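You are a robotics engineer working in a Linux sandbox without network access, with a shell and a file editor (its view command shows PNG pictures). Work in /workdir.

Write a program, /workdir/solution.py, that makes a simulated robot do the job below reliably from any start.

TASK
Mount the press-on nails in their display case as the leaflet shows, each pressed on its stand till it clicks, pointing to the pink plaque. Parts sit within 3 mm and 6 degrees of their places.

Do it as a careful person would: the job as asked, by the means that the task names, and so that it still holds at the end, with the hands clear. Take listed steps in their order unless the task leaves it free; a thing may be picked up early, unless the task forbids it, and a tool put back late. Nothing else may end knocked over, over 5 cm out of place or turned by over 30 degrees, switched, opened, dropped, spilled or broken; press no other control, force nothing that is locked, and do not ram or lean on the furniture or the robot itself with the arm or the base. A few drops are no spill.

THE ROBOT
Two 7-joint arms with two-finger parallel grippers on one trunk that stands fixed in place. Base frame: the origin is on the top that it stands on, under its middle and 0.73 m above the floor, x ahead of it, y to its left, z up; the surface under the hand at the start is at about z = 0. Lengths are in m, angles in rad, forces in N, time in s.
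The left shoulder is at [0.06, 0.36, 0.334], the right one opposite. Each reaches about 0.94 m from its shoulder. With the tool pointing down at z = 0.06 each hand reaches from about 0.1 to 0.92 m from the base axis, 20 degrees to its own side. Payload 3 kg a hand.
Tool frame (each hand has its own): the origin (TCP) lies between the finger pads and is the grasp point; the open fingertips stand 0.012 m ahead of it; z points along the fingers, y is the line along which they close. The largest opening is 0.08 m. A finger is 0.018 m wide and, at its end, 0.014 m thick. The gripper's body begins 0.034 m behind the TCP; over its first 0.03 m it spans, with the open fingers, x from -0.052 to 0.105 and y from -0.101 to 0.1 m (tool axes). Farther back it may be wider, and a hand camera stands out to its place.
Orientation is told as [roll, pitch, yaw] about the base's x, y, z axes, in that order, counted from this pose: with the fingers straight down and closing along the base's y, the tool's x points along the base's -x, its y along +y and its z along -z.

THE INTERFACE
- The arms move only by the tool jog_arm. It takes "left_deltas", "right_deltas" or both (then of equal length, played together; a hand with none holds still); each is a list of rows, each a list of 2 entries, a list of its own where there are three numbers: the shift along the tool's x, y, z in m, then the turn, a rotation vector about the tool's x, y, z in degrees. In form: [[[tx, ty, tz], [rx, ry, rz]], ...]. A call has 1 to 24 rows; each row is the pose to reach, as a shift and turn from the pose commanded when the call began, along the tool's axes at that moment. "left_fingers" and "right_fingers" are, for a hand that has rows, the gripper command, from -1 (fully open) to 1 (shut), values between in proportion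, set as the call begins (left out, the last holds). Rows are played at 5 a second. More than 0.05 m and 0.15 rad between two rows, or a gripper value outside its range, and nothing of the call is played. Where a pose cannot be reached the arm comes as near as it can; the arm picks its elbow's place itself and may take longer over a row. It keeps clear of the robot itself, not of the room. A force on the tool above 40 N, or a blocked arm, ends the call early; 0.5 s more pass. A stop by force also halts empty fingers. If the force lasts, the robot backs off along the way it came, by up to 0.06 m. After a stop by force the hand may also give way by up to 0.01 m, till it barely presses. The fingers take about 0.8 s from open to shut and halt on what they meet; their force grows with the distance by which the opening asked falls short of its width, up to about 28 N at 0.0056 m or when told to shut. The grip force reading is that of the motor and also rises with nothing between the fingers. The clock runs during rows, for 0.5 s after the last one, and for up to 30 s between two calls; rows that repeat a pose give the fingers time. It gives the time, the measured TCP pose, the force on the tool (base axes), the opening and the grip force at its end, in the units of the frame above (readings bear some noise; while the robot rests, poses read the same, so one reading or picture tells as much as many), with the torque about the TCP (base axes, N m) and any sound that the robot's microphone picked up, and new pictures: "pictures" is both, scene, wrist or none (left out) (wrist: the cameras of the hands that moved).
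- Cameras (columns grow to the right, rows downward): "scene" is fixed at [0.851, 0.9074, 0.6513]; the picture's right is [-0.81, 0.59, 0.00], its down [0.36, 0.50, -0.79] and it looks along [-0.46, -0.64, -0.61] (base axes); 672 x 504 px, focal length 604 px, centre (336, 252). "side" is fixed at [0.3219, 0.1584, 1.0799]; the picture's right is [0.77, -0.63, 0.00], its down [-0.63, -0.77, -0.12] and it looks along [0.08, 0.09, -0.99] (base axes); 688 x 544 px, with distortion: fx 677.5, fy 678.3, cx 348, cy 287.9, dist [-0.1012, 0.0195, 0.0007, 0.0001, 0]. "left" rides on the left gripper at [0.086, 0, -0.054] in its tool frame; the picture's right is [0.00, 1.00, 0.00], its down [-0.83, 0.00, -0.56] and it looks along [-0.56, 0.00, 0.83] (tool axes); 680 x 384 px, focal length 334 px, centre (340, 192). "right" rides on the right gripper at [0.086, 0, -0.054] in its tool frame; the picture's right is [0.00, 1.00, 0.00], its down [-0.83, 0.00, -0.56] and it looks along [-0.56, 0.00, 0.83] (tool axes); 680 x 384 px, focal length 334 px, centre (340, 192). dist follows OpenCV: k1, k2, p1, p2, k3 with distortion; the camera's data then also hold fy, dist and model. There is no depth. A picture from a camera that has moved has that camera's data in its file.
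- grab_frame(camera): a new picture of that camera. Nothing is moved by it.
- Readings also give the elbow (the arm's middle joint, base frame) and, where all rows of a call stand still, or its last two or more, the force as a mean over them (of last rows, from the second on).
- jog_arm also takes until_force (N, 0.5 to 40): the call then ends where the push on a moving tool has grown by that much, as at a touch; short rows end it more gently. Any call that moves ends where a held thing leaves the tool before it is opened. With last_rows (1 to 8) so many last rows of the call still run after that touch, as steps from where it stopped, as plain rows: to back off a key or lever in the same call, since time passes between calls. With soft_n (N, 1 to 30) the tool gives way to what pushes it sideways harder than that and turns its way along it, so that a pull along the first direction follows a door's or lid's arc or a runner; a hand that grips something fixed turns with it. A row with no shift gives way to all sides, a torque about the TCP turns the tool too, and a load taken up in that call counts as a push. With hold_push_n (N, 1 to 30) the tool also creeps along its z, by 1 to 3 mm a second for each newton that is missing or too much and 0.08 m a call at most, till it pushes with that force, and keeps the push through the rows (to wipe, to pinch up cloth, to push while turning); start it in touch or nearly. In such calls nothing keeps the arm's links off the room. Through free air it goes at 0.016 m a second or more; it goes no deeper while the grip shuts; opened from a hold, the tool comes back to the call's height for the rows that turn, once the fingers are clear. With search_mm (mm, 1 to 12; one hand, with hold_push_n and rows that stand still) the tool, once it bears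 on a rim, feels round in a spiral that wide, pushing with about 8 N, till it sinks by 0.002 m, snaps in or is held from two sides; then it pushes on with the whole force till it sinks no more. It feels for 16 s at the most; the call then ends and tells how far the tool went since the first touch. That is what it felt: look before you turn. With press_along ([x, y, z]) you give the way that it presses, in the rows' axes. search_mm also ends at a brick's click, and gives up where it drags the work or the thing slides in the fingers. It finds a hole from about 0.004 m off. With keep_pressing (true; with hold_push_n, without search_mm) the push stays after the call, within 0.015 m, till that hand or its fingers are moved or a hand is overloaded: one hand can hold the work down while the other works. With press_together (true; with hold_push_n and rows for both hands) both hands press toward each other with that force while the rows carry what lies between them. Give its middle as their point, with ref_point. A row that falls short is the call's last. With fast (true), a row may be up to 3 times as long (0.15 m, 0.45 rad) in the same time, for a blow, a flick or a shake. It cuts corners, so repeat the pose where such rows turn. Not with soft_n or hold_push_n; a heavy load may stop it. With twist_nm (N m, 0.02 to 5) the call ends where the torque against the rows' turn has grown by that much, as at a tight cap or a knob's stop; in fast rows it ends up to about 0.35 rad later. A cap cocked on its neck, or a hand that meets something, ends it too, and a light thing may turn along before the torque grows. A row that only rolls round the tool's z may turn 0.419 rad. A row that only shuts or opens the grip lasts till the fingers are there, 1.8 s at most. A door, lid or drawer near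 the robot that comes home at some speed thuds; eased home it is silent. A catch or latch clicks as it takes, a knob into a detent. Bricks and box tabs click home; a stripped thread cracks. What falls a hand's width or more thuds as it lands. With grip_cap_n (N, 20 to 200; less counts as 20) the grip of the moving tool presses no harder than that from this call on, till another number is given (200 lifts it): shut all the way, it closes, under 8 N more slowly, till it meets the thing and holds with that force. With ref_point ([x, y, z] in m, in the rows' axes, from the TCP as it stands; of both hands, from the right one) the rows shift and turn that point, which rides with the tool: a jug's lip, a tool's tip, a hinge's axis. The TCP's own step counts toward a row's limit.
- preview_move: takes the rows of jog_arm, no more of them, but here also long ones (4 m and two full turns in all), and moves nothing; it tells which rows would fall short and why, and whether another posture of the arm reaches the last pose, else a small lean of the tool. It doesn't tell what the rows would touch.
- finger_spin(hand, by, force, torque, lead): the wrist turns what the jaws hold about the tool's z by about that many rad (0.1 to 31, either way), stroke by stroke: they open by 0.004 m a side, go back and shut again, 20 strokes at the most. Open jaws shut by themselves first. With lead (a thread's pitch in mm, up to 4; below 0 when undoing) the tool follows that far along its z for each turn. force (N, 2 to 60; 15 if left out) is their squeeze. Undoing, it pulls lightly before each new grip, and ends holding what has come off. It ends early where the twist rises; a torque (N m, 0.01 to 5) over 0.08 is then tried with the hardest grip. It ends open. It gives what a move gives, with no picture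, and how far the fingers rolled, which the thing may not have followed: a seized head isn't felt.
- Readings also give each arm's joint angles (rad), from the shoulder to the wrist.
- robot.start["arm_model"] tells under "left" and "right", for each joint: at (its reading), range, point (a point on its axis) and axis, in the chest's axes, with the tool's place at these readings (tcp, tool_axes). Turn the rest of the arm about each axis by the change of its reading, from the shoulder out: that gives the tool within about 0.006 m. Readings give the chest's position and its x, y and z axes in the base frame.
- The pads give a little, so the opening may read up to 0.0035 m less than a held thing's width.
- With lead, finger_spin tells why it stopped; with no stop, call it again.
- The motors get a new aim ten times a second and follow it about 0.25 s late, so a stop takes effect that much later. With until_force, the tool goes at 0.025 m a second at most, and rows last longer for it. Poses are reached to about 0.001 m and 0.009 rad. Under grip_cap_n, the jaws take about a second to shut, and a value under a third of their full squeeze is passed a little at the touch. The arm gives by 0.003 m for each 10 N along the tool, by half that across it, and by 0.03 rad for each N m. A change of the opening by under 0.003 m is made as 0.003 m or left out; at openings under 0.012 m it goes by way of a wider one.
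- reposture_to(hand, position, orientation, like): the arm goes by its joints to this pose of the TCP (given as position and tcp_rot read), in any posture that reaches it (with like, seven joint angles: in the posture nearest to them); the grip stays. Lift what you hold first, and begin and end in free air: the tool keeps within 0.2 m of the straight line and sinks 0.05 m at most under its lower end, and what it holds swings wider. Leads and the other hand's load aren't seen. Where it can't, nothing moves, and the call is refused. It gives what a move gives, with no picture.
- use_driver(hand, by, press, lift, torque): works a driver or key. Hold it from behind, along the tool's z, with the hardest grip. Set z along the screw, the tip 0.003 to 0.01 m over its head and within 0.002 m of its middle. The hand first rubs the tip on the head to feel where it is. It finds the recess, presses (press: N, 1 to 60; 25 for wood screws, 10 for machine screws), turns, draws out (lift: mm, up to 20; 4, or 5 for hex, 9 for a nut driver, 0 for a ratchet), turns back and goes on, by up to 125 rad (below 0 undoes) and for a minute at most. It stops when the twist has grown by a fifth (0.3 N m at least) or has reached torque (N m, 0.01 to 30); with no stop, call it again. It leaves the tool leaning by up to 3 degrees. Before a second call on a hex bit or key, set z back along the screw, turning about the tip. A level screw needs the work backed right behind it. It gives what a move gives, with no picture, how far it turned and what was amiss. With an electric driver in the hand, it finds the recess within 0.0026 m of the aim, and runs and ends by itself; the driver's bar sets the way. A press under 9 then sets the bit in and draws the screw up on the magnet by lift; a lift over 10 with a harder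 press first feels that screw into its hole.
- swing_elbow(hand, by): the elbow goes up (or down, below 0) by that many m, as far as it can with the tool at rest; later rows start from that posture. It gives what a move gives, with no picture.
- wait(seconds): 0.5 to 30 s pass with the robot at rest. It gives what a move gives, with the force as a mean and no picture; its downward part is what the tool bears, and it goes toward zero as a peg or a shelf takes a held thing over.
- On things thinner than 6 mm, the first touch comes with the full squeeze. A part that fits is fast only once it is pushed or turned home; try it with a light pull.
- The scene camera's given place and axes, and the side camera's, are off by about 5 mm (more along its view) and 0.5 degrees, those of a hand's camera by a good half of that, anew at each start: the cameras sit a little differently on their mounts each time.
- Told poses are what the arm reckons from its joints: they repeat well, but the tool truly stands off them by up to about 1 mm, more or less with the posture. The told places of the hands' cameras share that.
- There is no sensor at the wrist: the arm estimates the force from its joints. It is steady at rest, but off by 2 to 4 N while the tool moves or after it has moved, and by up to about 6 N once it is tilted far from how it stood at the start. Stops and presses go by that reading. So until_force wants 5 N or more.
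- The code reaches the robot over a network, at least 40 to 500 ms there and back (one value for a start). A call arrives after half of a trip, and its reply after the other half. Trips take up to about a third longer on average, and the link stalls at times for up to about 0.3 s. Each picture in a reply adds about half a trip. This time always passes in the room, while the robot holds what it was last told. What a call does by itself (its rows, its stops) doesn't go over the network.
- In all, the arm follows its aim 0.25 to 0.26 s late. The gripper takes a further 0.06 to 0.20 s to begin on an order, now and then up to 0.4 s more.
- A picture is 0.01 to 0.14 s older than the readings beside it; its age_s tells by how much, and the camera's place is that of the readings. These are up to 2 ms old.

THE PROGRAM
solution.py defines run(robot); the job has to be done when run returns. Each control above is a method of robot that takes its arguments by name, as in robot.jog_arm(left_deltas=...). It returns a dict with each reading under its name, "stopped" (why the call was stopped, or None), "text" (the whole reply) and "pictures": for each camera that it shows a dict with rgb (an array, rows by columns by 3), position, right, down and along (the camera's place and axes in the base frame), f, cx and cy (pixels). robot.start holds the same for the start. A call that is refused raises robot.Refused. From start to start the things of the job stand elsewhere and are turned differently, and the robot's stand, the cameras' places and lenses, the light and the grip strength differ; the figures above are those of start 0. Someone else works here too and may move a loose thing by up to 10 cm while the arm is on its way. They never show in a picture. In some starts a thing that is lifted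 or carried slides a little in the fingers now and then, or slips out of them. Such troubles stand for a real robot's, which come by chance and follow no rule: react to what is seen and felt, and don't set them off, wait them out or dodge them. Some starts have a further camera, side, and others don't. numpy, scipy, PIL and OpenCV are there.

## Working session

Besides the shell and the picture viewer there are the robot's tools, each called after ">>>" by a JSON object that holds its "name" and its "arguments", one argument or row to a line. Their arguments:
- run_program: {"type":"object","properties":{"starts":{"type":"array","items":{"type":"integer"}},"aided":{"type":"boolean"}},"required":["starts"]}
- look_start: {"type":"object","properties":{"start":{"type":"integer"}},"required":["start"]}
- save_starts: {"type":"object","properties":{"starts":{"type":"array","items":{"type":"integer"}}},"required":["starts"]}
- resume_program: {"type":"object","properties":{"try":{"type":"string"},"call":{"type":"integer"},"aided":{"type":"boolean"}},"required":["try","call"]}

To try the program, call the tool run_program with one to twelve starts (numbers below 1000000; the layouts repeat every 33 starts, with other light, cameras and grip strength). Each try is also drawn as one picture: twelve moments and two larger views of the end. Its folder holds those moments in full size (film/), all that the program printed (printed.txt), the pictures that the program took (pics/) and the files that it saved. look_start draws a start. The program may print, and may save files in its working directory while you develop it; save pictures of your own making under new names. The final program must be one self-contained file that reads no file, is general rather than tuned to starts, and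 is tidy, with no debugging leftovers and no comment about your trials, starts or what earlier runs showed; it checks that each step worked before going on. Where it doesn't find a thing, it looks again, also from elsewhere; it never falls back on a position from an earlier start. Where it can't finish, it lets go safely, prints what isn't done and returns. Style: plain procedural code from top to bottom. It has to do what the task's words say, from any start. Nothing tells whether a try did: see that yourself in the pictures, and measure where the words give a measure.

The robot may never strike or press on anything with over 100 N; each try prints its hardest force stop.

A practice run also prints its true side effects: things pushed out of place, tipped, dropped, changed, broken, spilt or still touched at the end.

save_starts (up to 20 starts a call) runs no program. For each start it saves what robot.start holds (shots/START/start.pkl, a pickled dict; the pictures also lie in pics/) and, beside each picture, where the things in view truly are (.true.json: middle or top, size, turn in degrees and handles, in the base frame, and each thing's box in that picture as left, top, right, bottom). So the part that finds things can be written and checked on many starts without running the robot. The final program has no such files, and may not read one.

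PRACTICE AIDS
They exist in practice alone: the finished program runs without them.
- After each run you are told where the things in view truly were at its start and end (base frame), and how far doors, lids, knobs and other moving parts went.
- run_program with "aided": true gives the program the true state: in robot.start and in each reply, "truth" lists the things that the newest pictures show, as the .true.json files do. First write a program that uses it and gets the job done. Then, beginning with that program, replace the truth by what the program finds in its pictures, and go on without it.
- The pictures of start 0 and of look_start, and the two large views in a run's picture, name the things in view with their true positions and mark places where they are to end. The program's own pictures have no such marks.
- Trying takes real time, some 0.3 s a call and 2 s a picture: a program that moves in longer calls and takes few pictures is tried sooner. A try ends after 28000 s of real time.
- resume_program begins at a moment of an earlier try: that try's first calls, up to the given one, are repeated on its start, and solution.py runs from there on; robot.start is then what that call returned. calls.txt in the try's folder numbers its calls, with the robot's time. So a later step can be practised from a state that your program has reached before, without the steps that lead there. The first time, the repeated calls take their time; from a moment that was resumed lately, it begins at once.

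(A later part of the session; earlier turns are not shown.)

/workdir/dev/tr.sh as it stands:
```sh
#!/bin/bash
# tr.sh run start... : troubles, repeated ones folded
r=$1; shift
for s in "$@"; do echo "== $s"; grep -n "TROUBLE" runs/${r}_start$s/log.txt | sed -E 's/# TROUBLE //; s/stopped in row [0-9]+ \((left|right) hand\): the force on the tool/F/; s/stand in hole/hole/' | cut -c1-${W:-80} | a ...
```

```bash
cd /workdir && ls | head -40 && wc -l src/*.py && W=70 M=2500 dev/tr.sh 051 498 | head -80
```

```text
dev
old
pics
runs
shots
solution.py
src
start0
  203 src/a_arm.py
  158 src/b_things.py
  323 src/c_plan.py
  191 src/d_move.py
  248 src/e_see.py
  339 src/f_find.py
  473 src/g_job.py
 1935 total
== 498
81:hole 1 the base isn't where it was | 222:hole 3 the stand 1 slipped out of the fingers x2 | 687:red nail the red slipped out of the fingers  x2
```

```bash
cd /workdir && cat src/g_job.py
```

```text
# ---------------------------------------------------------------- handling things

def close_on(plan):
    """Shut the fingers on a thing and give the opening asked; on a nail no further than needed, lest they ride up on it."""
    name, hand = plan["name"], plan["hand"]
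    least = END_GRIP if by_ends(name, plan["hold"]) else width_across(name) - 0.007 if name in NAILS else 0
    stepwise = name in NAILS and plan["manner"] is rough_holds
    for asked in [*np.arange(width_of(hand) - 0.011, least + 0.003, -0.0035)] * stepwise + [least]:
        set_fingers(hand, asked)
        if width_of(hand) > asked + 0.0012:
            break
    return asked


def grip(plan):
    """Close the fingers on a thing as planned; tells whether it lay where the plan has it."""
    name, hand, hold, things = plan["name"], plan["hand"], plan["hold"], state["things"]
    log("plan", name, hand, "cost %.1f" % plan["cost"], "lean %.2f" % math.asin((plan["pose"] @ hold)[2, 0]))
    things[name] = plan["pose"]
    state["fumbles"][name] += 1
    learn_camera(hand)
    travel(hand, plan["joints"])
    set_fingers(hand, plan["opening"])
    views = [look(hand)]
    tool = confirm(name, views) @ hold
    if difference(tool, plan["pose"] @ hold) > 0.015:
        return False
    move(hand, at(z=0.06) @ tool, at(z=0.035 if name in (*STANDS, "cover") else 0.02) @ tool, until_force=12)
    pose = confirm(name, views + [look(hand)])
    if difference(pose @ hold, tool) > 0.008:
        return False
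    tool = pose @ hold
    if name in NAILS and is_upright(pose) and not is_perched(pose) and not by_ends(name, hold):
        move(hand, at(z=0.008) @ tool, step=0.005, until_force=12)
        if not touch_down(hand, 0.018):
            raise Trouble(f"there is nothing under the {name}")
    else:
        move(hand, at(z=0.015) @ tool, tool, step=0.005, until_force=12)
        if name in NAILS:
            home_in(hand, tool, 0.0008, 0.00025 if is_perched(pose) else 0.001)
    log("before grip", between(tool_of(hand), tool))
    plan["asked"] = close_on(plan)
    expected = 0.03 if by_ends(name, hold) else width_across(name)
    log("after grip", between(tool_of(hand), tool), width_of(hand), "asked", plan["asked"], plan["manner"].__name__)
    if width_of(hand) < plan["asked"] + 0.0012 or plan["manner"] is holds and not -0.0045 < width_of(hand) - expected < 0.002:
        set_fingers(hand, plan["opening"])
        forget(name)
        raise Trouble(f"the fingers didn't get the {name}")
    state["fumbles"][name] = 0
    return True


def pick(plan, tries=0):
    """Take a thing up, for so many tries at its place in the base; tells whether it is in the hand."""
    name, hand, things = plan["name"], plan["hand"], state["things"]
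    if not grip(plan):
        return False
    hold = inverse(things[name]) @ tool_of(hand)
    hold = hold @ at(y=inverse(hold)[1, 3])
    state["held"] = {"hand": hand, "name": name, "opening": plan["opening"], "hold": hold, "as taken": hold,
                     "rest": things[name], "tries": tries, "asked": plan["asked"], "width": width_of(hand)}
    aim = state["aim"][hand]
    move(hand, at(z=0.012) @ aim, step=0.004)
    jog(hand, HOVER @ aim)
    return True


def carry(goals):
    """Bring the held thing above the handiest of some goals, and give that goal."""
    held = state["held"]
    planes = obstacles(held["name"], goals[0], state["things"])
    cost, joints, goal = cheapest(held["hand"], goals, held["hold"], planes, held["opening"] - 0.002)
    log("carry cost %.1f" % cost)
    if joints is None:
        held["tries"] = 0
        raise Trouble(f"the place for the {held['name']} is out of reach")
    travel(held["hand"], joints)
    return goal


def let_go(hand):
    state["held"] = None
    set_fingers(hand, min(width_of(hand) + 0.008, 0.08))
    move(hand, at(z=0.02) @ state["aim"][hand], step=0.005)
    jog(hand, at(z=0.07) @ state["aim"][hand])


def table_goals(name, posture, turns=12):
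    """Poses in which a thing can be left on the table in some posture."""
    return [goal for spot in free_spots(name, 0.14 if name == "cover" else 0.07)
            for goal in turned(spot @ grounded(name, posture), turns)]


def set_down(goals=None):
    """Leave the held thing on the table, as it was taken if no goals are given, and look at it anew."""
    held = state["held"]
    hand, name = held["hand"], held["name"]
    goal = carry(goals or table_goals(name, held["rest"]))
    move(hand, at(z=0.05) @ goal @ held["hold"], until_force=12)
    if not touch_down(hand, 0.028):
        touch_down(hand, 0.03)
    state["things"][name] = goal
    state["held"] = None
    forget(name)
    let_go(hand)


def hand_over():
    """Pass the held nail to the other hand, which takes it from its top side."""
    held = state["held"]
    hand, other, name = held["hand"], OTHER[held["hand"]], held["name"]
    giving, waiting, ends = plan_meeting(hand, name, held["hold"])
    set_fingers(other, END_OPENING)
    travel(hand, giving)
    follow_route(other, waiting)
    check_hold(look(hand))
    tool = state["things"][name] @ ends
    try:
        move(other, tool @ at(z=-0.03), tool, step=0.01, until_force=12)
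        set_fingers(other, END_GRIP)
        log("hand over", between(tool_of(other), tool), width_of(other))
        if not END_GRIP + 0.0007 < width_of(other) < 0.03:
            raise Trouble(f"the {other} hand didn't get the {name} nail")
        state["held"] = dict(held, hand=other, hold=ends, opening=END_OPENING, rest=np.eye(4), asked=END_GRIP, width=width_of(other))
    finally:
        empty = OTHER[state["held"]["hand"]] if state["held"] else other
        set_fingers(empty, width_of(empty) + 0.012)
        jog(empty, state["aim"][empty] @ at(z=-0.09))


def drag(plan):
    """Move a lying thing along with the fingertips, set on it or behind it."""
    name, hand = plan["name"], plan["hand"]
    log("plan", plan["manner"].__name__, name, hand, "cost %.1f" % plan["cost"], "lean %.2f" % math.asin((plan["pose"] @ plan["hold"])[2, 0]))
    learn_camera(hand)
    travel(hand, plan["joints"])
    set_fingers(hand, 0.05)
    tool = at(*(confirm(name, [look(hand)]) - plan["pose"])[:2, 3]) @ plan["pose"] @ plan["hold"]
    shift = plan["goal"] @ inverse(plan["pose"])
    forget(name)
    set_fingers(hand, plan["opening"])
    move(hand, at(z=0.05) @ tool, at(z=0.008) @ tool, until_force=12)
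    if plan["manner"] is shoves:
        move(hand, tool, step=0.002, until_force=6)
        jog(hand, shift @ tool, step=0.004, until_force=6)
    elif touch_down(hand, 0.014, 5) and tool_of(hand)[2, 3] < tool[2, 3] + 0.003:
        jog(hand, shift @ state["aim"][hand], step=0.004, hold_push_n=6, press_along=(-tool[2, :3]).tolist())
    state["last seen"][name] = at(*(tool_of(hand) - tool)[:2, 3]) @ plan["pose"]
    jog(hand, at(z=0.02) @ state["aim"][hand], step=0.005)


def fetch(name):
    """Get a thing out of a tight spot into the open; one that has fallen is dragged, pushed or gripped anyhow, by turns."""
    things, state["fumbles"][name] = state["things"], 0
    manners = [rough_holds, shoves] if has_fallen(name) else [holds]
    if name in STANDS and is_upright(things[name]):
        del manners[1:]
    elif name in NAILS and things[name][2, 3] < 0.008:
        manners.insert(0, rubs)
    state["fetches"][name] += 1
    for manner in np.roll(manners, 1 - state["fetches"][name]):
        goals = ways_out(name) if manner is rubs else table_goals(name, things[name])
        plan = plan_transfer(name, goals, things, manner=manner)
        if plan["cost"] > 12 and make_way(name, goals, plan["cost"], manner):
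            return
        if plan["cost"] < np.inf:
            if manner in (rubs, shoves):
                drag(plan)
            elif pick(plan):
                set_down()
            return
    doubt(name)
    raise Trouble(f"the {name} is out of reach")


def take(plan, goals, tries):
    """Pick a thing up as planned or, if that is awkward, do what makes it easier; tells whether it is in the hand."""
    if plan["cost"] > (5 if tries else 9) and make_way(plan["name"], goals, plan["cost"]):
        return False
    if plan["cost"] == np.inf:
        fetch(plan["name"])
        return False
    return pick(plan, tries)


def set_upright(name):
    """Turn a fallen nail over between the hands, or raise a fallen stand so far that it tips onto its foot when let go."""
    goals = table_goals(name, at(pitch=0.42) if name in STANDS else state["things"][name])
    if not take(plan_transfer(name, goals, state["things"]), goals, 0):
        return
    if name in NAILS:
        hand_over()
    set_down(goals if name in STANDS else None)


def slide(plan):
    """Slide the base or the rack over the table."""
    name, hand = plan["name"], plan["hand"]
    if not grip(plan):
        return
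    change, before, start = plan["goal"] @ inverse(state["things"][name]), tool_of(hand), state["aim"][hand]
    end = pose_from((*(change @ start)[:2, 3], start[2, 3]), turn(2, yaw_of(change)) @ start[:3, :3])
    jog(hand, end, step=0.007, until_force=15)
    state["things"].update(moved_to(name, tool_of(hand) @ inverse(before) @ state["things"][name]))
    let_go(hand)


def make_way(name, goals, cost, manner=holds):
    """Move the cover, the rack or the thing itself, if that makes its way to the goals easier; tells whether it did."""
    things, best, limit, changes = state["things"], None, min(cost, 30), []
    if name in NAILS and is_on_rib(things[name]) and free_ribs():
        changes.append(("rack", small_shifts("rack")))
    if name != "cover" and plan_transfer(name, goals, without(things, "cover"), limit - 1, manner)["cost"] < limit:
        changes.append(("cover", table_goals("cover", things["cover"])))
    if manner is holds:
        changes.append((name, table_goals(name, things[name], 1 if len(alike(name, things[name])) > 2 else 6)))
    for mover, poses in changes:
        handling, weight = 3 if mover in NAILS else 1, 1 if mover == name else 1 / 3
        for pose in poses:
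            after = plan_transfer(name, goals, moved_to(mover, pose), limit - handling, manner)["cost"] + handling
            if after < limit:
                plan = plan_transfer(mover, alike(mover, pose), things, (limit - after) / weight)
                if plan["cost"] < np.inf:
                    best, limit = plan, after + weight * plan["cost"]
    log("make way", name, "%.1f -> %.1f" % (cost, limit), best and best["name"])
    if best and best["name"] == "rack":
        slide(best)
    elif best and pick(best):
        set_down(alike(best["name"], best["goal"]))
    return best is not None


def arrange_base():
    """Slide the empty base a little if that makes its holes much easier to reach."""
    def toil(base, limit):
        things = {**without(state["things"], "cover", *STANDS), "base": base}
        things.update({name: base @ seat(index) for index, name in enumerate(STANDS)})
        total = 0
        for name in ("red", "green", "blue", "purple", "white"):
            goal = base @ place_of(name)
            planes = obstacles(name, goal, things)
            place_only = min(extra + reach(hand, goal @ hold, planes, opening - 0.002)[0]
                             for extra, hold, opening in holds(name, goal, planes) for hand in SIDE)
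            total += min(plan_transfer(name, [goal], things, 7)["cost"], 7 + min(place_only, 20))
            total += min(plan_transfer(name, [goal], {**things, name: goal}, 10, touches)["cost"], 10)
            if total > limit:
                break
        return total

    things = state["things"]
    best, limit = None, toil(things["base"], np.inf) - 5
    log("base awkwardness %.1f" % (limit + 5))
    for pose in small_shifts("base") if limit > 12 else []:
        after = toil(pose, limit)
        if after < limit:
            plan = plan_transfer("base", [pose], things, 3 * (limit - after))
            if plan["cost"] < np.inf:
                best, limit = plan, after + plan["cost"] / 3
    log("base then %.1f" % limit, best is not None)
    if best:
        slide(best)
    state["base arranged"] = not best or difference(things["base"], best["goal"]) < 0.01


# ---------------------------------------------------------------- the job

def line_up(name, place):
    """Bring the held part just above its place; gives the place and the tool's pose for it."""
    held, things = state["held"], state["things"]
    hand = held["hand"]
    goal = carry(alike(name, things["base"] @ place))
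    place, planned = inverse(things["base"]) @ goal, goal @ held["hold"]
    views = [look(hand)]
    check_hold(views[0])
    tool = confirm("base", views) @ place @ held["hold"]
    if difference(tool, planned) > 0.02:
        raise Trouble("the base or the hold isn't as planned")
    move(hand, at(z=0.07) @ tool, at(z=0.058 if name == "cover" else 0.025) @ tool, until_force=12)
    views.append(look(hand))
    check_hold(views[1])
    tool = confirm("base", views) @ place @ held["hold"]
    if name == "cover":
        move(hand, at(z=0.055) @ tool, at(z=0.016) @ tool, step=0.005, until_force=8)
    move(hand, at(z=0.017) @ tool, at(z=0.0105) @ tool, step=0.004, until_force=8)
    home_in(hand, at(z=0.0105) @ tool, 0.0004, 0.0004)
    return place, tool


def sink_in(hand, tool):
    """Lower the held part till it rests in its place; where it lands on an edge, try a little aside."""
    above = state["aim"][hand]
    shifts = sorted(itertools.product(range(-4, 5), (-1, 0, 1)), key=lambda shift: math.hypot(0.6 * shift[0], shift[1]))
    for shift in shifts[:19 if is_held("cover") else 11 if state["held"]["name"] in {*STANDS, *state["clicked"]} else 1]:
        if any(shift):
            aside = at(*turn(2, yaw_of(tool)) @ (*shift, 0) * 0.001) @ above
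            move(hand, above, at(z=0.003) @ aside, aside, step=0.003)
        touch_down(hand, 0.0145, 5)
        log("lowered", shift, between(tool_of(hand), tool))
        if tool_of(hand)[2, 3] < tool[2, 3] + 0.0032:
            return
    state["held"]["tries"] -= 1
    raise Trouble(f"the {state['held']['name']} doesn't go in")


def install(name, place):
    """Put the held part in its place."""
    hand = state["held"]["hand"]
    place, tool = line_up(name, place)
    sink_in(hand, tool)
    state["placed"][name] = place
    let_go(hand)
    review(hand, name)


def review(hand, name):
    """Look at the base and at the part that was just set in it."""
    note("base", state["things"]["base"])
    views = [look(hand)]
    confirm("base", views)
    check_placed(name, views)


def press_on(name):
    """Press a nail onto its stand with the shut fingertips, harder and harder, till it clicks."""
    things = state["things"]
    plan = plan_transfer(name, [things[name]], things, manner=touches)
    if plan["cost"] > 12 and make_way(name, [things[name]], plan["cost"], touches):
        return
    if plan["cost"] == np.inf:
        raise Trouble(f"the {name} nail is out of reach")
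    hand = plan["hand"]
    log("press plan", name, hand, "cost %.1f" % plan["cost"], "lean %.2f" % math.asin(plan["hold"][2, 0]), "yaw %.0f" % math.degrees(yaw_of(plan["hold"])))
    learn_camera(hand)
    travel(hand, plan["joints"])
    set_fingers(hand, plan["opening"])
    tool = confirm("base", [look(hand)]) @ place_of(name) @ plan["hold"]
    move(hand, at(z=0.05) @ tool, at(z=0.01) @ tool, until_force=8)
    home_in(hand, at(z=0.01) @ tool, 0.0006, 0.0008)
    touch_down(hand, 0.014, 5)
    touching = aim = state["aim"][hand]
    while name not in state["clicked"] and state["reading"][hand + "_wrist_force"][2] < 31 and aim[2, 3] > touching[2, 3] - 0.025:
        aim = at(*0.8 * (touching - tool_of(hand))[:2, 3], -0.0022) @ aim
        stopped = jog(hand, aim)["stopped"]
        log("press", between(tool_of(hand), tool), state["reading"][hand + "_wrist_force"], name in state["clicked"])
        if stopped or (tool_of(hand) @ inverse(plan["hold"]))[2, 3] < ON_STAND - 0.004:
            break
    jog(hand, touching, at(z=0.01) @ touching, step=0.004)
    jog(hand, HOVER @ touching)
    set_fingers(hand, 0.03)
    review(hand, name)
    if name not in state["clicked"]:
        del state["placed"][name]
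        raise Trouble(f"the {name} nail didn't click")
    state["inspected"] &= name != NAILS[-1]


def straighten(name):
    """Turn a nail that sits crooked on its stand, without lifting it."""
    plan = plan_transfer(name, [state["things"]["base"] @ place_of(name)], state["things"])
    state["turns"][name] += 1
    log("straighten", name, "%.1f" % plan["cost"])
    if plan["cost"] < np.inf:
        slide(plan)
    state["placed"][name], state["inspected"] = place_of(name), False


def steps_left():
    """The leaflet's steps that aren't done: what each is called, the parts that would do, and their place."""
    loose = [name for name in STANDS if name not in state["placed"]]
    return ([(f"stand in hole {index + 1}", loose, seat(index)) for index in range(5) if stand_in(index) is None]
            + [(name + " nail" * (name in NAILS), [name], place_of(name))
               for name in (*NAILS, "cover") if name not in state["placed"] or name not in {*state["clicked"], "cover"}])


def work_on(names, place):
    """Do the next thing that brings one of these parts to a place in the base."""
    things, held = state["things"], state["held"]
    goals = alike(names[0], things["base"] @ place)
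    if held:
        if held["name"] in names and held["tries"] > 0:
            install(held["name"], place)
        else:
            set_down()
        return
    if names[0] in state["placed"]:
        press_on(names[0])
        return
    off = between(goals[0], things[names[0]])
    if names[0] in NAILS and np.linalg.norm(off[:3]) < 0.004 and np.linalg.norm(off[3:]) < 0.6 and state["turns"][names[0]] < 4:
        straighten(names[0])
        return
    fallen = [name for name in names if not is_upright(things[name]) or has_fallen(name) and state["fumbles"][name] > 2]
    names = [name for name in names if name not in fallen]
    if fallen and (not names or state["setbacks"] < 5 or things[fallen[0]][2, 3] > 0.023):
        (fetch if state["fumbles"][fallen[0]] > 2 else set_upright)(fallen[0])
        return
    plan = {"cost": np.inf, "name": names[0]}
    for name in sorted(names, key=lambda name: apart(things[name], goals[0])):
        plan = min(plan, plan_transfer(name, goals, things, plan["cost"] - 0.5), key=lambda option: option["cost"])
    take(plan, goals, 3)


def back_off():
    """Bring the hands up into free air."""
    for hand in SIDE:
        rise(hand, 0.16 if is_held("cover") else 0.12)


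def begin(robot):
    """The hands start over the work, so the wall is on the side away from them."""
    side = 1 if robot.start["left_position"][1] + robot.start["right_position"][1] > 0 else -1
    state.update({"robot": robot, "reading": dict(robot.start), "near": "left" if side > 0 else "right",
                  "along": np.array([1, side, 0]) / math.sqrt(2), "inward": np.array([1, -side, 0]) / math.sqrt(2),
                  "things": {}, "last seen": {}, "home": {}, "placed": {}, "held": None, "clicked": set(),
                  "ribs": {}, "base arranged": False, "inspected": True, "rng": np.random.default_rng(0),
                  "mistaken": [], "failed": [], "setbacks": 0,
                  **{kind: collections.Counter() for kind in ("fumbles", "fetches", "turns", "askew")},
                  "mount": {hand: CAMERA for hand in SIDE}, "calibrated": set(),
                  "table tint": {hand: np.float32([0.22, 0.03, 4.8]) for hand in SIDE}})
    state["aim"] = {hand: tool_of(hand) for hand in SIDE}


def finish():
    """Leave the hands empty and clear of everything."""
    try:
        back_off()
        if state["held"]:
            set_down()
    except Trouble as trouble:
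        print(trouble)
    if state["held"]:
        hand = state["held"]["hand"]
        state["held"] = None
        while tool_of(hand)[2, 3] > 0.02 and not jog(hand, at(z=-0.03) @ state["aim"][hand], step=0.002, until_force=6)["stopped"]:
            pass
        set_fingers(hand, min(width_of(hand) + 0.008, 0.08))
    for hand in SIDE:
        rise(hand, 0.2)


def run(robot):
    begin(robot)
    for hand in SIDE:
        rise(hand, 0.34)
    effort = {}
    while steps_left():
        step, names, place = steps_left()[0]
        if step not in effort:
            state["setbacks"] = 0
        effort[step] = effort.get(step, 0) + 1
        if effort[step] > 70:
            break
        try:
            back_off()
            find_missing()
            if not state["base arranged"]:
                arrange_base()
            elif state["placed"] and not state["inspected"] and not state["held"]:
                inspect_base()
            else:
                work_on(names, place)
        except (Trouble, robot.Refused) as trouble:
            print(f"{step}: {trouble}")
            log("TROUBLE", step, trouble)
            state["setbacks"] += 1
            if state["held"]:
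                state["held"]["tries"] -= 1
            effort[step] += 16 if str(trouble).startswith("can't find") else 1
    finish()
    if steps_left():
        print("Not done: " + ", ".join(step for step, _, _ in steps_left()))
```

```bash
cd /workdir && cat src/a_arm.py src/b_things.py
```

```text
"""Mounts the press-on nails in their display case: five stands, five nails, then the cover."""
import collections
import itertools
import math

import cv2
import numpy as np
from scipy.sparse.csgraph import dijkstra
from scipy.spatial.transform import Rotation

state = {}


class Trouble(Exception):
    """A step didn't go as it should."""


# ---------------------------------------------------------------- poses, as 4 x 4 matrices

def turn(axis, angle):
    """Rotation matrices about a coordinate axis."""
    cos, sin = np.cos(angle), np.sin(angle)
    i, j = (axis + 1) % 3, (axis + 2) % 3
    matrix = np.zeros(np.shape(angle) + (3, 3))
    matrix[..., axis, axis] = 1
    matrix[..., i, i] = matrix[..., j, j] = cos
    matrix[..., j, i] = sin
    matrix[..., i, j] = -sin
    return matrix


def pose_from(place, axes):
    pose = np.eye(4)
    pose[:3, :3], pose[:3, 3] = axes, place
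    return pose


def at(x=0.0, y=0.0, z=0.0, yaw=0.0, pitch=0.0, roll=0.0):
    return pose_from((x, y, z), turn(2, yaw) @ turn(1, pitch) @ turn(0, roll))


def nudge(change):
    """The pose for a shift and a rotation vector."""
    return pose_from(change[:3], Rotation.from_rotvec(change[3:]).as_matrix())


def between(start, end):
    """The shift and rotation vector from one pose to another, in the axes of the first."""
    change = inverse(start) @ end
    return np.r_[change[:3, 3], Rotation.from_matrix(change[:3, :3]).as_rotvec()]


def inverse(pose):
    return pose_from(-pose[:3, 3] @ pose[:3, :3], pose[:3, :3].T)


def placed(pose, points):
    return np.asarray(points) @ pose[:3, :3].T + pose[:3, 3]


def yaw_of(pose):
    return math.atan2(-pose[0, 1], pose[1, 1])


def apart(first, second):
    """The distance between two poses, seen from above."""
    return np.linalg.norm(first[:2, 3] - second[:2, 3])


def difference(first, second):
    """How far one pose is from another; a turn counts as the shift of a point 0.05 m away."""
    return np.linalg.norm(between(first, second) * (1, 1, 1, 0.05, 0.05, 0.05))


def turned(pose, count):
    """A pose at several turns about the upright line through it."""
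    return [pose_from(pose[:3, 3], turn(2, yaw) @ pose[:3, :3]) for yaw in np.linspace(0, 2 * math.pi, count, endpoint=False)]


def wrap(angle):
    return (angle + math.pi) % (2 * math.pi) - math.pi


# ---------------------------------------------------------------- the robot

SIDE = {"left": 1, "right": -1}
OTHER = {"left": "right", "right": "left"}
LOW = np.array([-2.862, -1.728, -2.862, 0.105, -2.862, -0.576, -3.648])
HIGH = np.array([2.862, 1.728, 2.862, 3.037, 2.862, 3.124, 2.077])
UPPER_ARM = np.array([0.0825, 0, 0.316])
FOREARM = np.array([-0.0825, 0, 0.384])
WRIST = np.array([-0.088, 0, 0.2072])
DOWNWARD = at(pitch=math.pi)
CAMERA = at(0.0864, 0, -0.0538, pitch=-0.597) @ at(yaw=math.pi / 2)

# Balls that fill an arm: link, place in the link's axes, radius.
ARM_BALLS = np.array(
    [[0, 0, 0.073, 0.005, 0.057], [0, 0, -0.06, 0, 0.055], [0, 0.01, 0, -0.08, 0.068], [1, 0, 0, 0.08, 0.065],
     [1, 0, 0, 0.16, 0.058], [2, -0.065, 0, -0.08, 0.058], [2, 0, 0.05, 0, 0.06], [2, 0, -0.05, 0, 0.06],
     [3, -0.05, 0, 0.06, 0.06], [3, -0.0825, 0, 0.12, 0.058], [3, -0.0825, 0, 0.18, 0.058],
     [4, 0, 0.06, -0.15, 0.04], [4, 0, 0.085, -0.08, 0.036], [4, 0, 0.08, 0.003, 0.047], [4, 0, 0, 0, 0.053],
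     [5, -0.045, 0, 0, 0.048], [5, -0.087, 0, -0.031, 0.044], [5, -0.087, 0, 0.02, 0.045],
     [6, 0, 0, -0.125, 0.046], [6, 0, 0.06, -0.125, 0.031], [6, -0.034, 0, -0.051, 0.02],
     [6, -0.034, 0, -0.075, 0.02], [6, 0.086, 0, -0.065, 0.024]]
    + [[6, 0, y, -0.072, 0.031] for y in np.linspace(-0.071, 0.071, 5)]
    + [[6, 0, y, -0.052, 0.018] for y in np.linspace(-0.083, 0.083, 7)])
# Balls that fill the arms' feet and the mast between them: place, radius, and how far off the robot keeps its arms.
TRUNK_BALLS = np.array(
    [[x, 0.36 * side, *rest] for side in (1, -1) for x, *rest in
     ((0.06, 0.03, 0.075, 0.108), (0.06, 0.085, 0.068, 0.108), (0.06, 0.14, 0.06, 0.107), (0.06, 0.2, 0.06, 0.082),
      (-0.02, 0.04, 0.09, 0.11))]
    + [[0.02 - 0.2 * z, 0, z, 0.015, 0.022] for z in np.arange(0.1, 1.1, 0.035)])


def shoulder(hand):
    return np.array([0.06, 0.36 * SIDE[hand], 0.334])


def link_frames(hand, joints):
    """Origin and axes of the seven links; the last is the tool."""
    axes = [np.eye(3)]
    for i in range(7):
        angle = joints[..., i]
        axes.append(axes[-1] @ (turn(1, angle) if i % 2 else turn(2, -SIDE[hand] * angle)))
    root = shoulder(hand) + 0 * axes[1][..., 0]
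    elbow = root + axes[3] @ UPPER_ARM
    wrist = elbow + axes[4] @ FOREARM
    return list(zip([root, root, elbow, elbow, wrist, wrist, wrist + axes[6] @ WRIST], axes[1:]))


def postures(hand, tool):
    """The joint angles that give this tool pose, for many angles of the last joint."""
    sign = -SIDE[hand]
    q7 = np.arange(LOW[6] + 0.03, HIGH[6], 0.05)
    sixth = tool[:3, :3] @ turn(2, -sign * q7)
    span = tool[:3, 3] - sixth @ WRIST - shoulder(hand)
    a, b = np.linalg.norm(UPPER_ARM), np.linalg.norm(FOREARM)
    bend = math.atan2(UPPER_ARM[0], UPPER_ARM[2]) - math.atan2(FOREARM[0], FOREARM[2])
    with np.errstate(invalid="ignore"):
        q4 = bend + np.arccos(((span ** 2).sum(1) - a * a - b * b) / (2 * a * b))
        span4 = turn(1, -q4) @ UPPER_ARM + FOREARM
        span6 = np.einsum("nij,ni->nj", sixth, span)
        twist = np.arcsin(-span6[:, 1] / span4[:, 0])
    found = []
    for q5 in (twist, math.pi - twist):
        q6 = np.arctan2(span4[:, 0] * np.cos(q5), span4[:, 2]) - np.arctan2(span6[:, 0], span6[:, 2])
        third = sixth @ turn(1, -q6) @ turn(2, -q5) @ turn(1, -q4)
        for s in (1, -1):
            q1 = np.arctan2(s * third[:, 1, 2], s * third[:, 0, 2])
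            q2 = s * np.arccos(np.clip(third[:, 2, 2], -1, 1))
            q3 = np.arctan2(s * third[:, 2, 1], -s * third[:, 2, 0])
            found.append(np.stack([sign * q1, q2, sign * q3, q4, sign * q5, q6, q7], 1))
    middle = (LOW + HIGH) / 2
    joints = middle + wrap(np.concatenate(found) - middle)
    return joints[((joints > LOW) & (joints < HIGH)).all(1)]


def lowered(hand, joints, depth):
    """The postures to which a jog straight down leads, as it turns the joints no more than it has to."""
    for _ in range(4):
        frames = link_frames(hand, joints)
        axes = np.stack([own[..., 1] if i % 2 else -SIDE[hand] * own[..., 2] for i, (_, own) in enumerate(frames)], 1)
        levers = frames[6][0][:, None] - np.stack([frames[i][0] for i in (0, 0, 0, 3, 4, 5, 6)], 1)
        motion = np.concatenate([np.cross(axes, levers), axes], -1)
        joints = joints - (motion @ np.linalg.inv(motion.swapaxes(1, 2) @ motion + 1e-6 * np.eye(6)))[..., 2] * depth / 4
    return joints


def arm_balls(hand, joints):
    """Where the arm's balls are; the left arm mirrors the right one up to the hand."""
    centres = []
    for link, (origin, axes) in enumerate(link_frames(hand, joints)):
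        own = ARM_BALLS[ARM_BALLS[:, 0] == link, 1:4] * (1, 1 if link == 6 else -SIDE[hand], 1)
        centres.append(origin[..., None, :] + own @ axes.swapaxes(-1, -2))
    return np.concatenate(centres, -2)


def gaps(centres, radii, others, other_radii):
    """For each posture, the smallest gap between two sets of balls."""
    squares = ((centres ** 2).sum(-1)[..., None] + (others ** 2).sum(-1)[..., None, :]
               - 2 * centres @ others.swapaxes(-1, -2))
    return (np.sqrt(np.abs(squares)) - radii[:, None] - other_radii).min((-1, -2))


def own_gap(hand, joints, other_joints):
    """For each posture, how much nearer the robot would let the arm come to the rest of it."""
    centres, radii = arm_balls(hand, joints), ARM_BALLS[:, 4]
    others = np.vstack([TRUNK_BALLS[:, :3], arm_balls(OTHER[hand], other_joints)])
    return np.minimum(gaps(centres[:, 4:], radii[4:], others, np.r_[TRUNK_BALLS[:, 4], radii + 0.023]),
                      gaps(centres[:, 13:], radii[13:], centres[:, :5], radii[:5] + 0.024))


def joints_of(hand):
    return np.array(state["reading"][hand + "_joint angles"])


def tool_of(hand):
    roll, pitch, yaw = state["reading"][hand + "_tcp_rot"]
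    return at(*state["reading"][hand + "_position"], yaw, pitch, roll) @ DOWNWARD


def width_of(hand):
    return state["reading"][hand + "_width"]


# ---------------------------------------------------------------- the things

NAILS = ("red", "blue", "white", "purple", "green")  # as in the leaflet, from the left behind the plaque
STANDS = tuple(f"stand {number}" for number in range(5))
TABLE_EDGE, WALL = -0.29, 0.56
PITCH = 0.038
PLINTH = 0.014
ON_RIB = 0.0302
ON_STAND = 0.058
END_OPENING, END_GRIP = 0.042, 0.0256  # the openings to ask before and for a grip on a nail's ends
LYING = at(z=0.0107, pitch=1.8)


def box(length, width, bottom, top, y=0.0):
    """Points along the long edges of a box."""
    return np.array([[x, y + side * width / 2, z] for x in np.linspace(-length / 2, length / 2, 9)
                     for side in (-1, 1) for z in (bottom, top)])


def rings(*profile, x=0.0):
    """Points on circles round an upright axis, each given by radius and height."""
    return np.array([[x + radius * math.cos(angle), radius * math.sin(angle), z] for radius, z in profile
                     for angle in np.arange(0, 2 * math.pi, math.pi / 12)])


def part(tint, points, wall=0.0):
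    """A convex piece of a shape. A flat one tops a wall this high, or is the mouth of a hole if below 0."""
    return tint, points, wall


def shell(tint, width, stations=slice(None)):
    """The two halves of a nail, which arches over its x and points along its -y."""
    outline = ((0.0148, 0.42), (0.0125, 0.75), (0.009, 0.95), (0.003, 1), (-0.003, 0.94), (-0.0075, 0.77),
               (-0.011, 0.56), (-0.015, 0.17))
    half = np.array([[out * width / 2, y, top - 0.0064 * out ** 1.6 - 4.8 * y ** 2]
                     for y, share in outline[stations] for out in np.linspace(0, share, 4) for top in (0.003, 0.0039)])
    return [part(tint, half), part(tint, half * (-1, 1, 1))]


def finger_pads(width):
    corners = ((0.0091, -0.0054), (0.0089, 0.0092), (0.0057, 0.012))
    pad = np.array([[way * x, width / 2 + y, z] for x, z in corners
                    for way, back in ((1, 0.0093), (-1, 0.0081)) for y in (0.0002, back)])
    return [part("dark", pad), part("dark", pad * (1, -1, 1))]


# Each shape lists its parts from the bottom up.
SHAPES = {
    "leaflet": [part("pale", box(0.42, 0.193, 0, 0)),
                part("pale", np.vstack([box(0.42, 0.193, 0, 0), box(0.42, 0.04, 0.265, 0.265, 0.0765)]))],
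    "base": [part("dark", box(0.2255, 0.0695, PLINTH, PLINTH), PLINTH),
             part("plaque", box(0.101, 0.007, PLINTH, PLINTH, -0.0307), PLINTH),
             part("white", box(0.2032, 0.0472, 0.021, 0.021), 0.007)]
    + [part("dark", rings((0.0112, 0.021), x=index * PITCH), -0.007) for index in range(-2, 3)],
    "rack": [part("wood", box(0.124, 0.16, 0.01, 0.01), 0.003)],
    "cover": [part("cover", box(0.21, 0.054, 0, 0.068))],
    "stand": [part("gold", rings((0.011, 0.0011), (0.011, 0.0075))),
              part("gold", rings((0.006, 0.0075), (0.006, 0.0295), (0.0025, 0.033))),
              part("gold", rings((0.0024, 0.033), (0.0024, 0.043))),
              part("white", rings((0.0026, 0.043), (0.0026, 0.0444), (0.0012, 0.047)))],
    "red": shell("red", 0.0177),
    "blue": shell("blue", 0.0149),
    "white": shell("snow", 0.0161),
    "purple": shell("purple", 0.0149, slice(6)) + shell("snow", 0.0149, slice(5, None)),
    "green": shell("green", 0.0137)}
RIB = box(0.009, 0.035, -0.02, 0.002)  # with some room round it
RIBS = [at(x, side * y, ON_RIB) for side in (1, -1)  # where a rib may stand on the rack, whichever way round that is
        for x, y in ((-0.04, 0.05), (0, 0.05), (0.04, 0.05), (-0.022, 0.04), (0.022, 0.04))]
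COVER_RIM = ([part("rim", box(0.2102, 0.003, 0, 0.0027, side * 0.0257)) for side in (1, -1)]
             + [part("rim", box(0.003, 0.0544, 0, 0.0027) + (side * 0.1036, 0, 0)) for side in (1, -1)])


def shape_of(name):
    return SHAPES[name.split()[0]]


def points_of(name):
    return np.vstack([points for _, points, _ in shape_of(name)])


def is_upright(pose):
    return pose[2, 2] > 0.9


def grounded(name, pose):
    """A thing in the posture that it has in this pose, at the origin and touching the table."""
    return pose_from((0, 0, -(points_of(name) @ pose[2, :3]).min()), pose[:3, :3])


def seat(index):
    """Where a stand belongs, in the base's axes."""
    return at((index - 2) * PITCH, 0, PLINTH)


MAST_FOOT = rings((0.042, 0), (0.042, 0.09))
MAST_PLATE = box(0.184, 0.052, 0.09, 0.104) - (0.018, 0, 0)


def room_point(along, inward, height=0.0):
    """A point given along the wall and toward it."""
    return along * state["along"] + inward * state["inward"] + (0, 0, height)


def bounds(points, yaw=0.0, lean=0.0):
    """Six planes that bound some points and all below them; the one in front may lean back."""
    normals = np.array([[1, 0, 0], [-1, 0, 0], [0, 1, 0], [0, -1, 0], [0, 0, 1], [0, -math.cos(lean), math.sin(lean)]])
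    normals = normals @ turn(2, yaw).T
    return np.c_[normals, (points @ normals.T).max(0)]


def free_ribs():
    """The ribs that the nails have left, in the rack's axes."""
    return [rib for nail, rib in state["ribs"].items() if not is_on_rib({**state["last seen"], **state["things"]}[nail])]


def solids(things):
    """Everything that an arm has to keep clear of."""
    wall = pose_from(room_point(0.3, WALL), np.c_[state["along"], state["inward"], (0, 0, 1)])
    blocks = [box(3, 1, 0, 2, 0.5), box(3, 0.22, 0, 0.13)]
    if "leaflet" not in things:
        blocks += [box(0.8, 0.55, 0, 0.27) + (0.15, 0, 0), box(3, 3, 0, 0.085)]
    shelf = np.array([[*-state["inward"], 0.13 - WALL]] * 3 + [[0, 0, -1, -0.71]] * 3)
    found = [shelf, bounds(MAST_FOOT), bounds(MAST_PLATE)] + [bounds(placed(wall, block), yaw_of(wall)) for block in blocks]
    for name, pose in things.items():
        points, yaw = points_of(name), yaw_of(pose)
        if name in STANDS and is_upright(pose):
            points, yaw = points[np.linalg.norm(points[:, :2], axis=1) < 0.007], yaw_of(things.get("base", pose))
        if name == "base":
            found.append(bounds(placed(pose, points[points[:, 2] > PLINTH]), yaw))
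            points = points[points[:, 2] <= PLINTH]
        if name == "rack":
            found += [bounds(placed(pose @ rib, RIB), yaw) for rib in state["ribs"].values()]
        found.append(bounds(placed(pose, points), yaw, 0.52 if name == "leaflet" else 0.0))
    return np.array(found)


def without(things, *names):
    return {name: pose for name, pose in things.items() if name not in names}


def distance_to(planes, points):
    """How far each point is from the nearest of these solids."""
    sides = planes.swapaxes(0, 1)
    over = sides[..., :3] @ points.reshape(-1, 3).T - sides[..., 3:]
    return over.max(0).min(0).reshape(points.shape[:-1])


def floor_under(point, planes):
    """The height of what lies below a point."""
    heights = np.arange(0, point[2], 0.0005)
    return heights[distance_to(planes, np.outer(heights, (0, 0, 1)) + point * (1, 1, 0)) <= 0].max(initial=0)


def place_of(name):
    """Where a nail or the cover belongs, in the base's axes."""
    return at(z=PLINTH) if name == "cover" else seat(NAILS.index(name)) @ at(0, -0.0018, ON_STAND - PLINTH)
```

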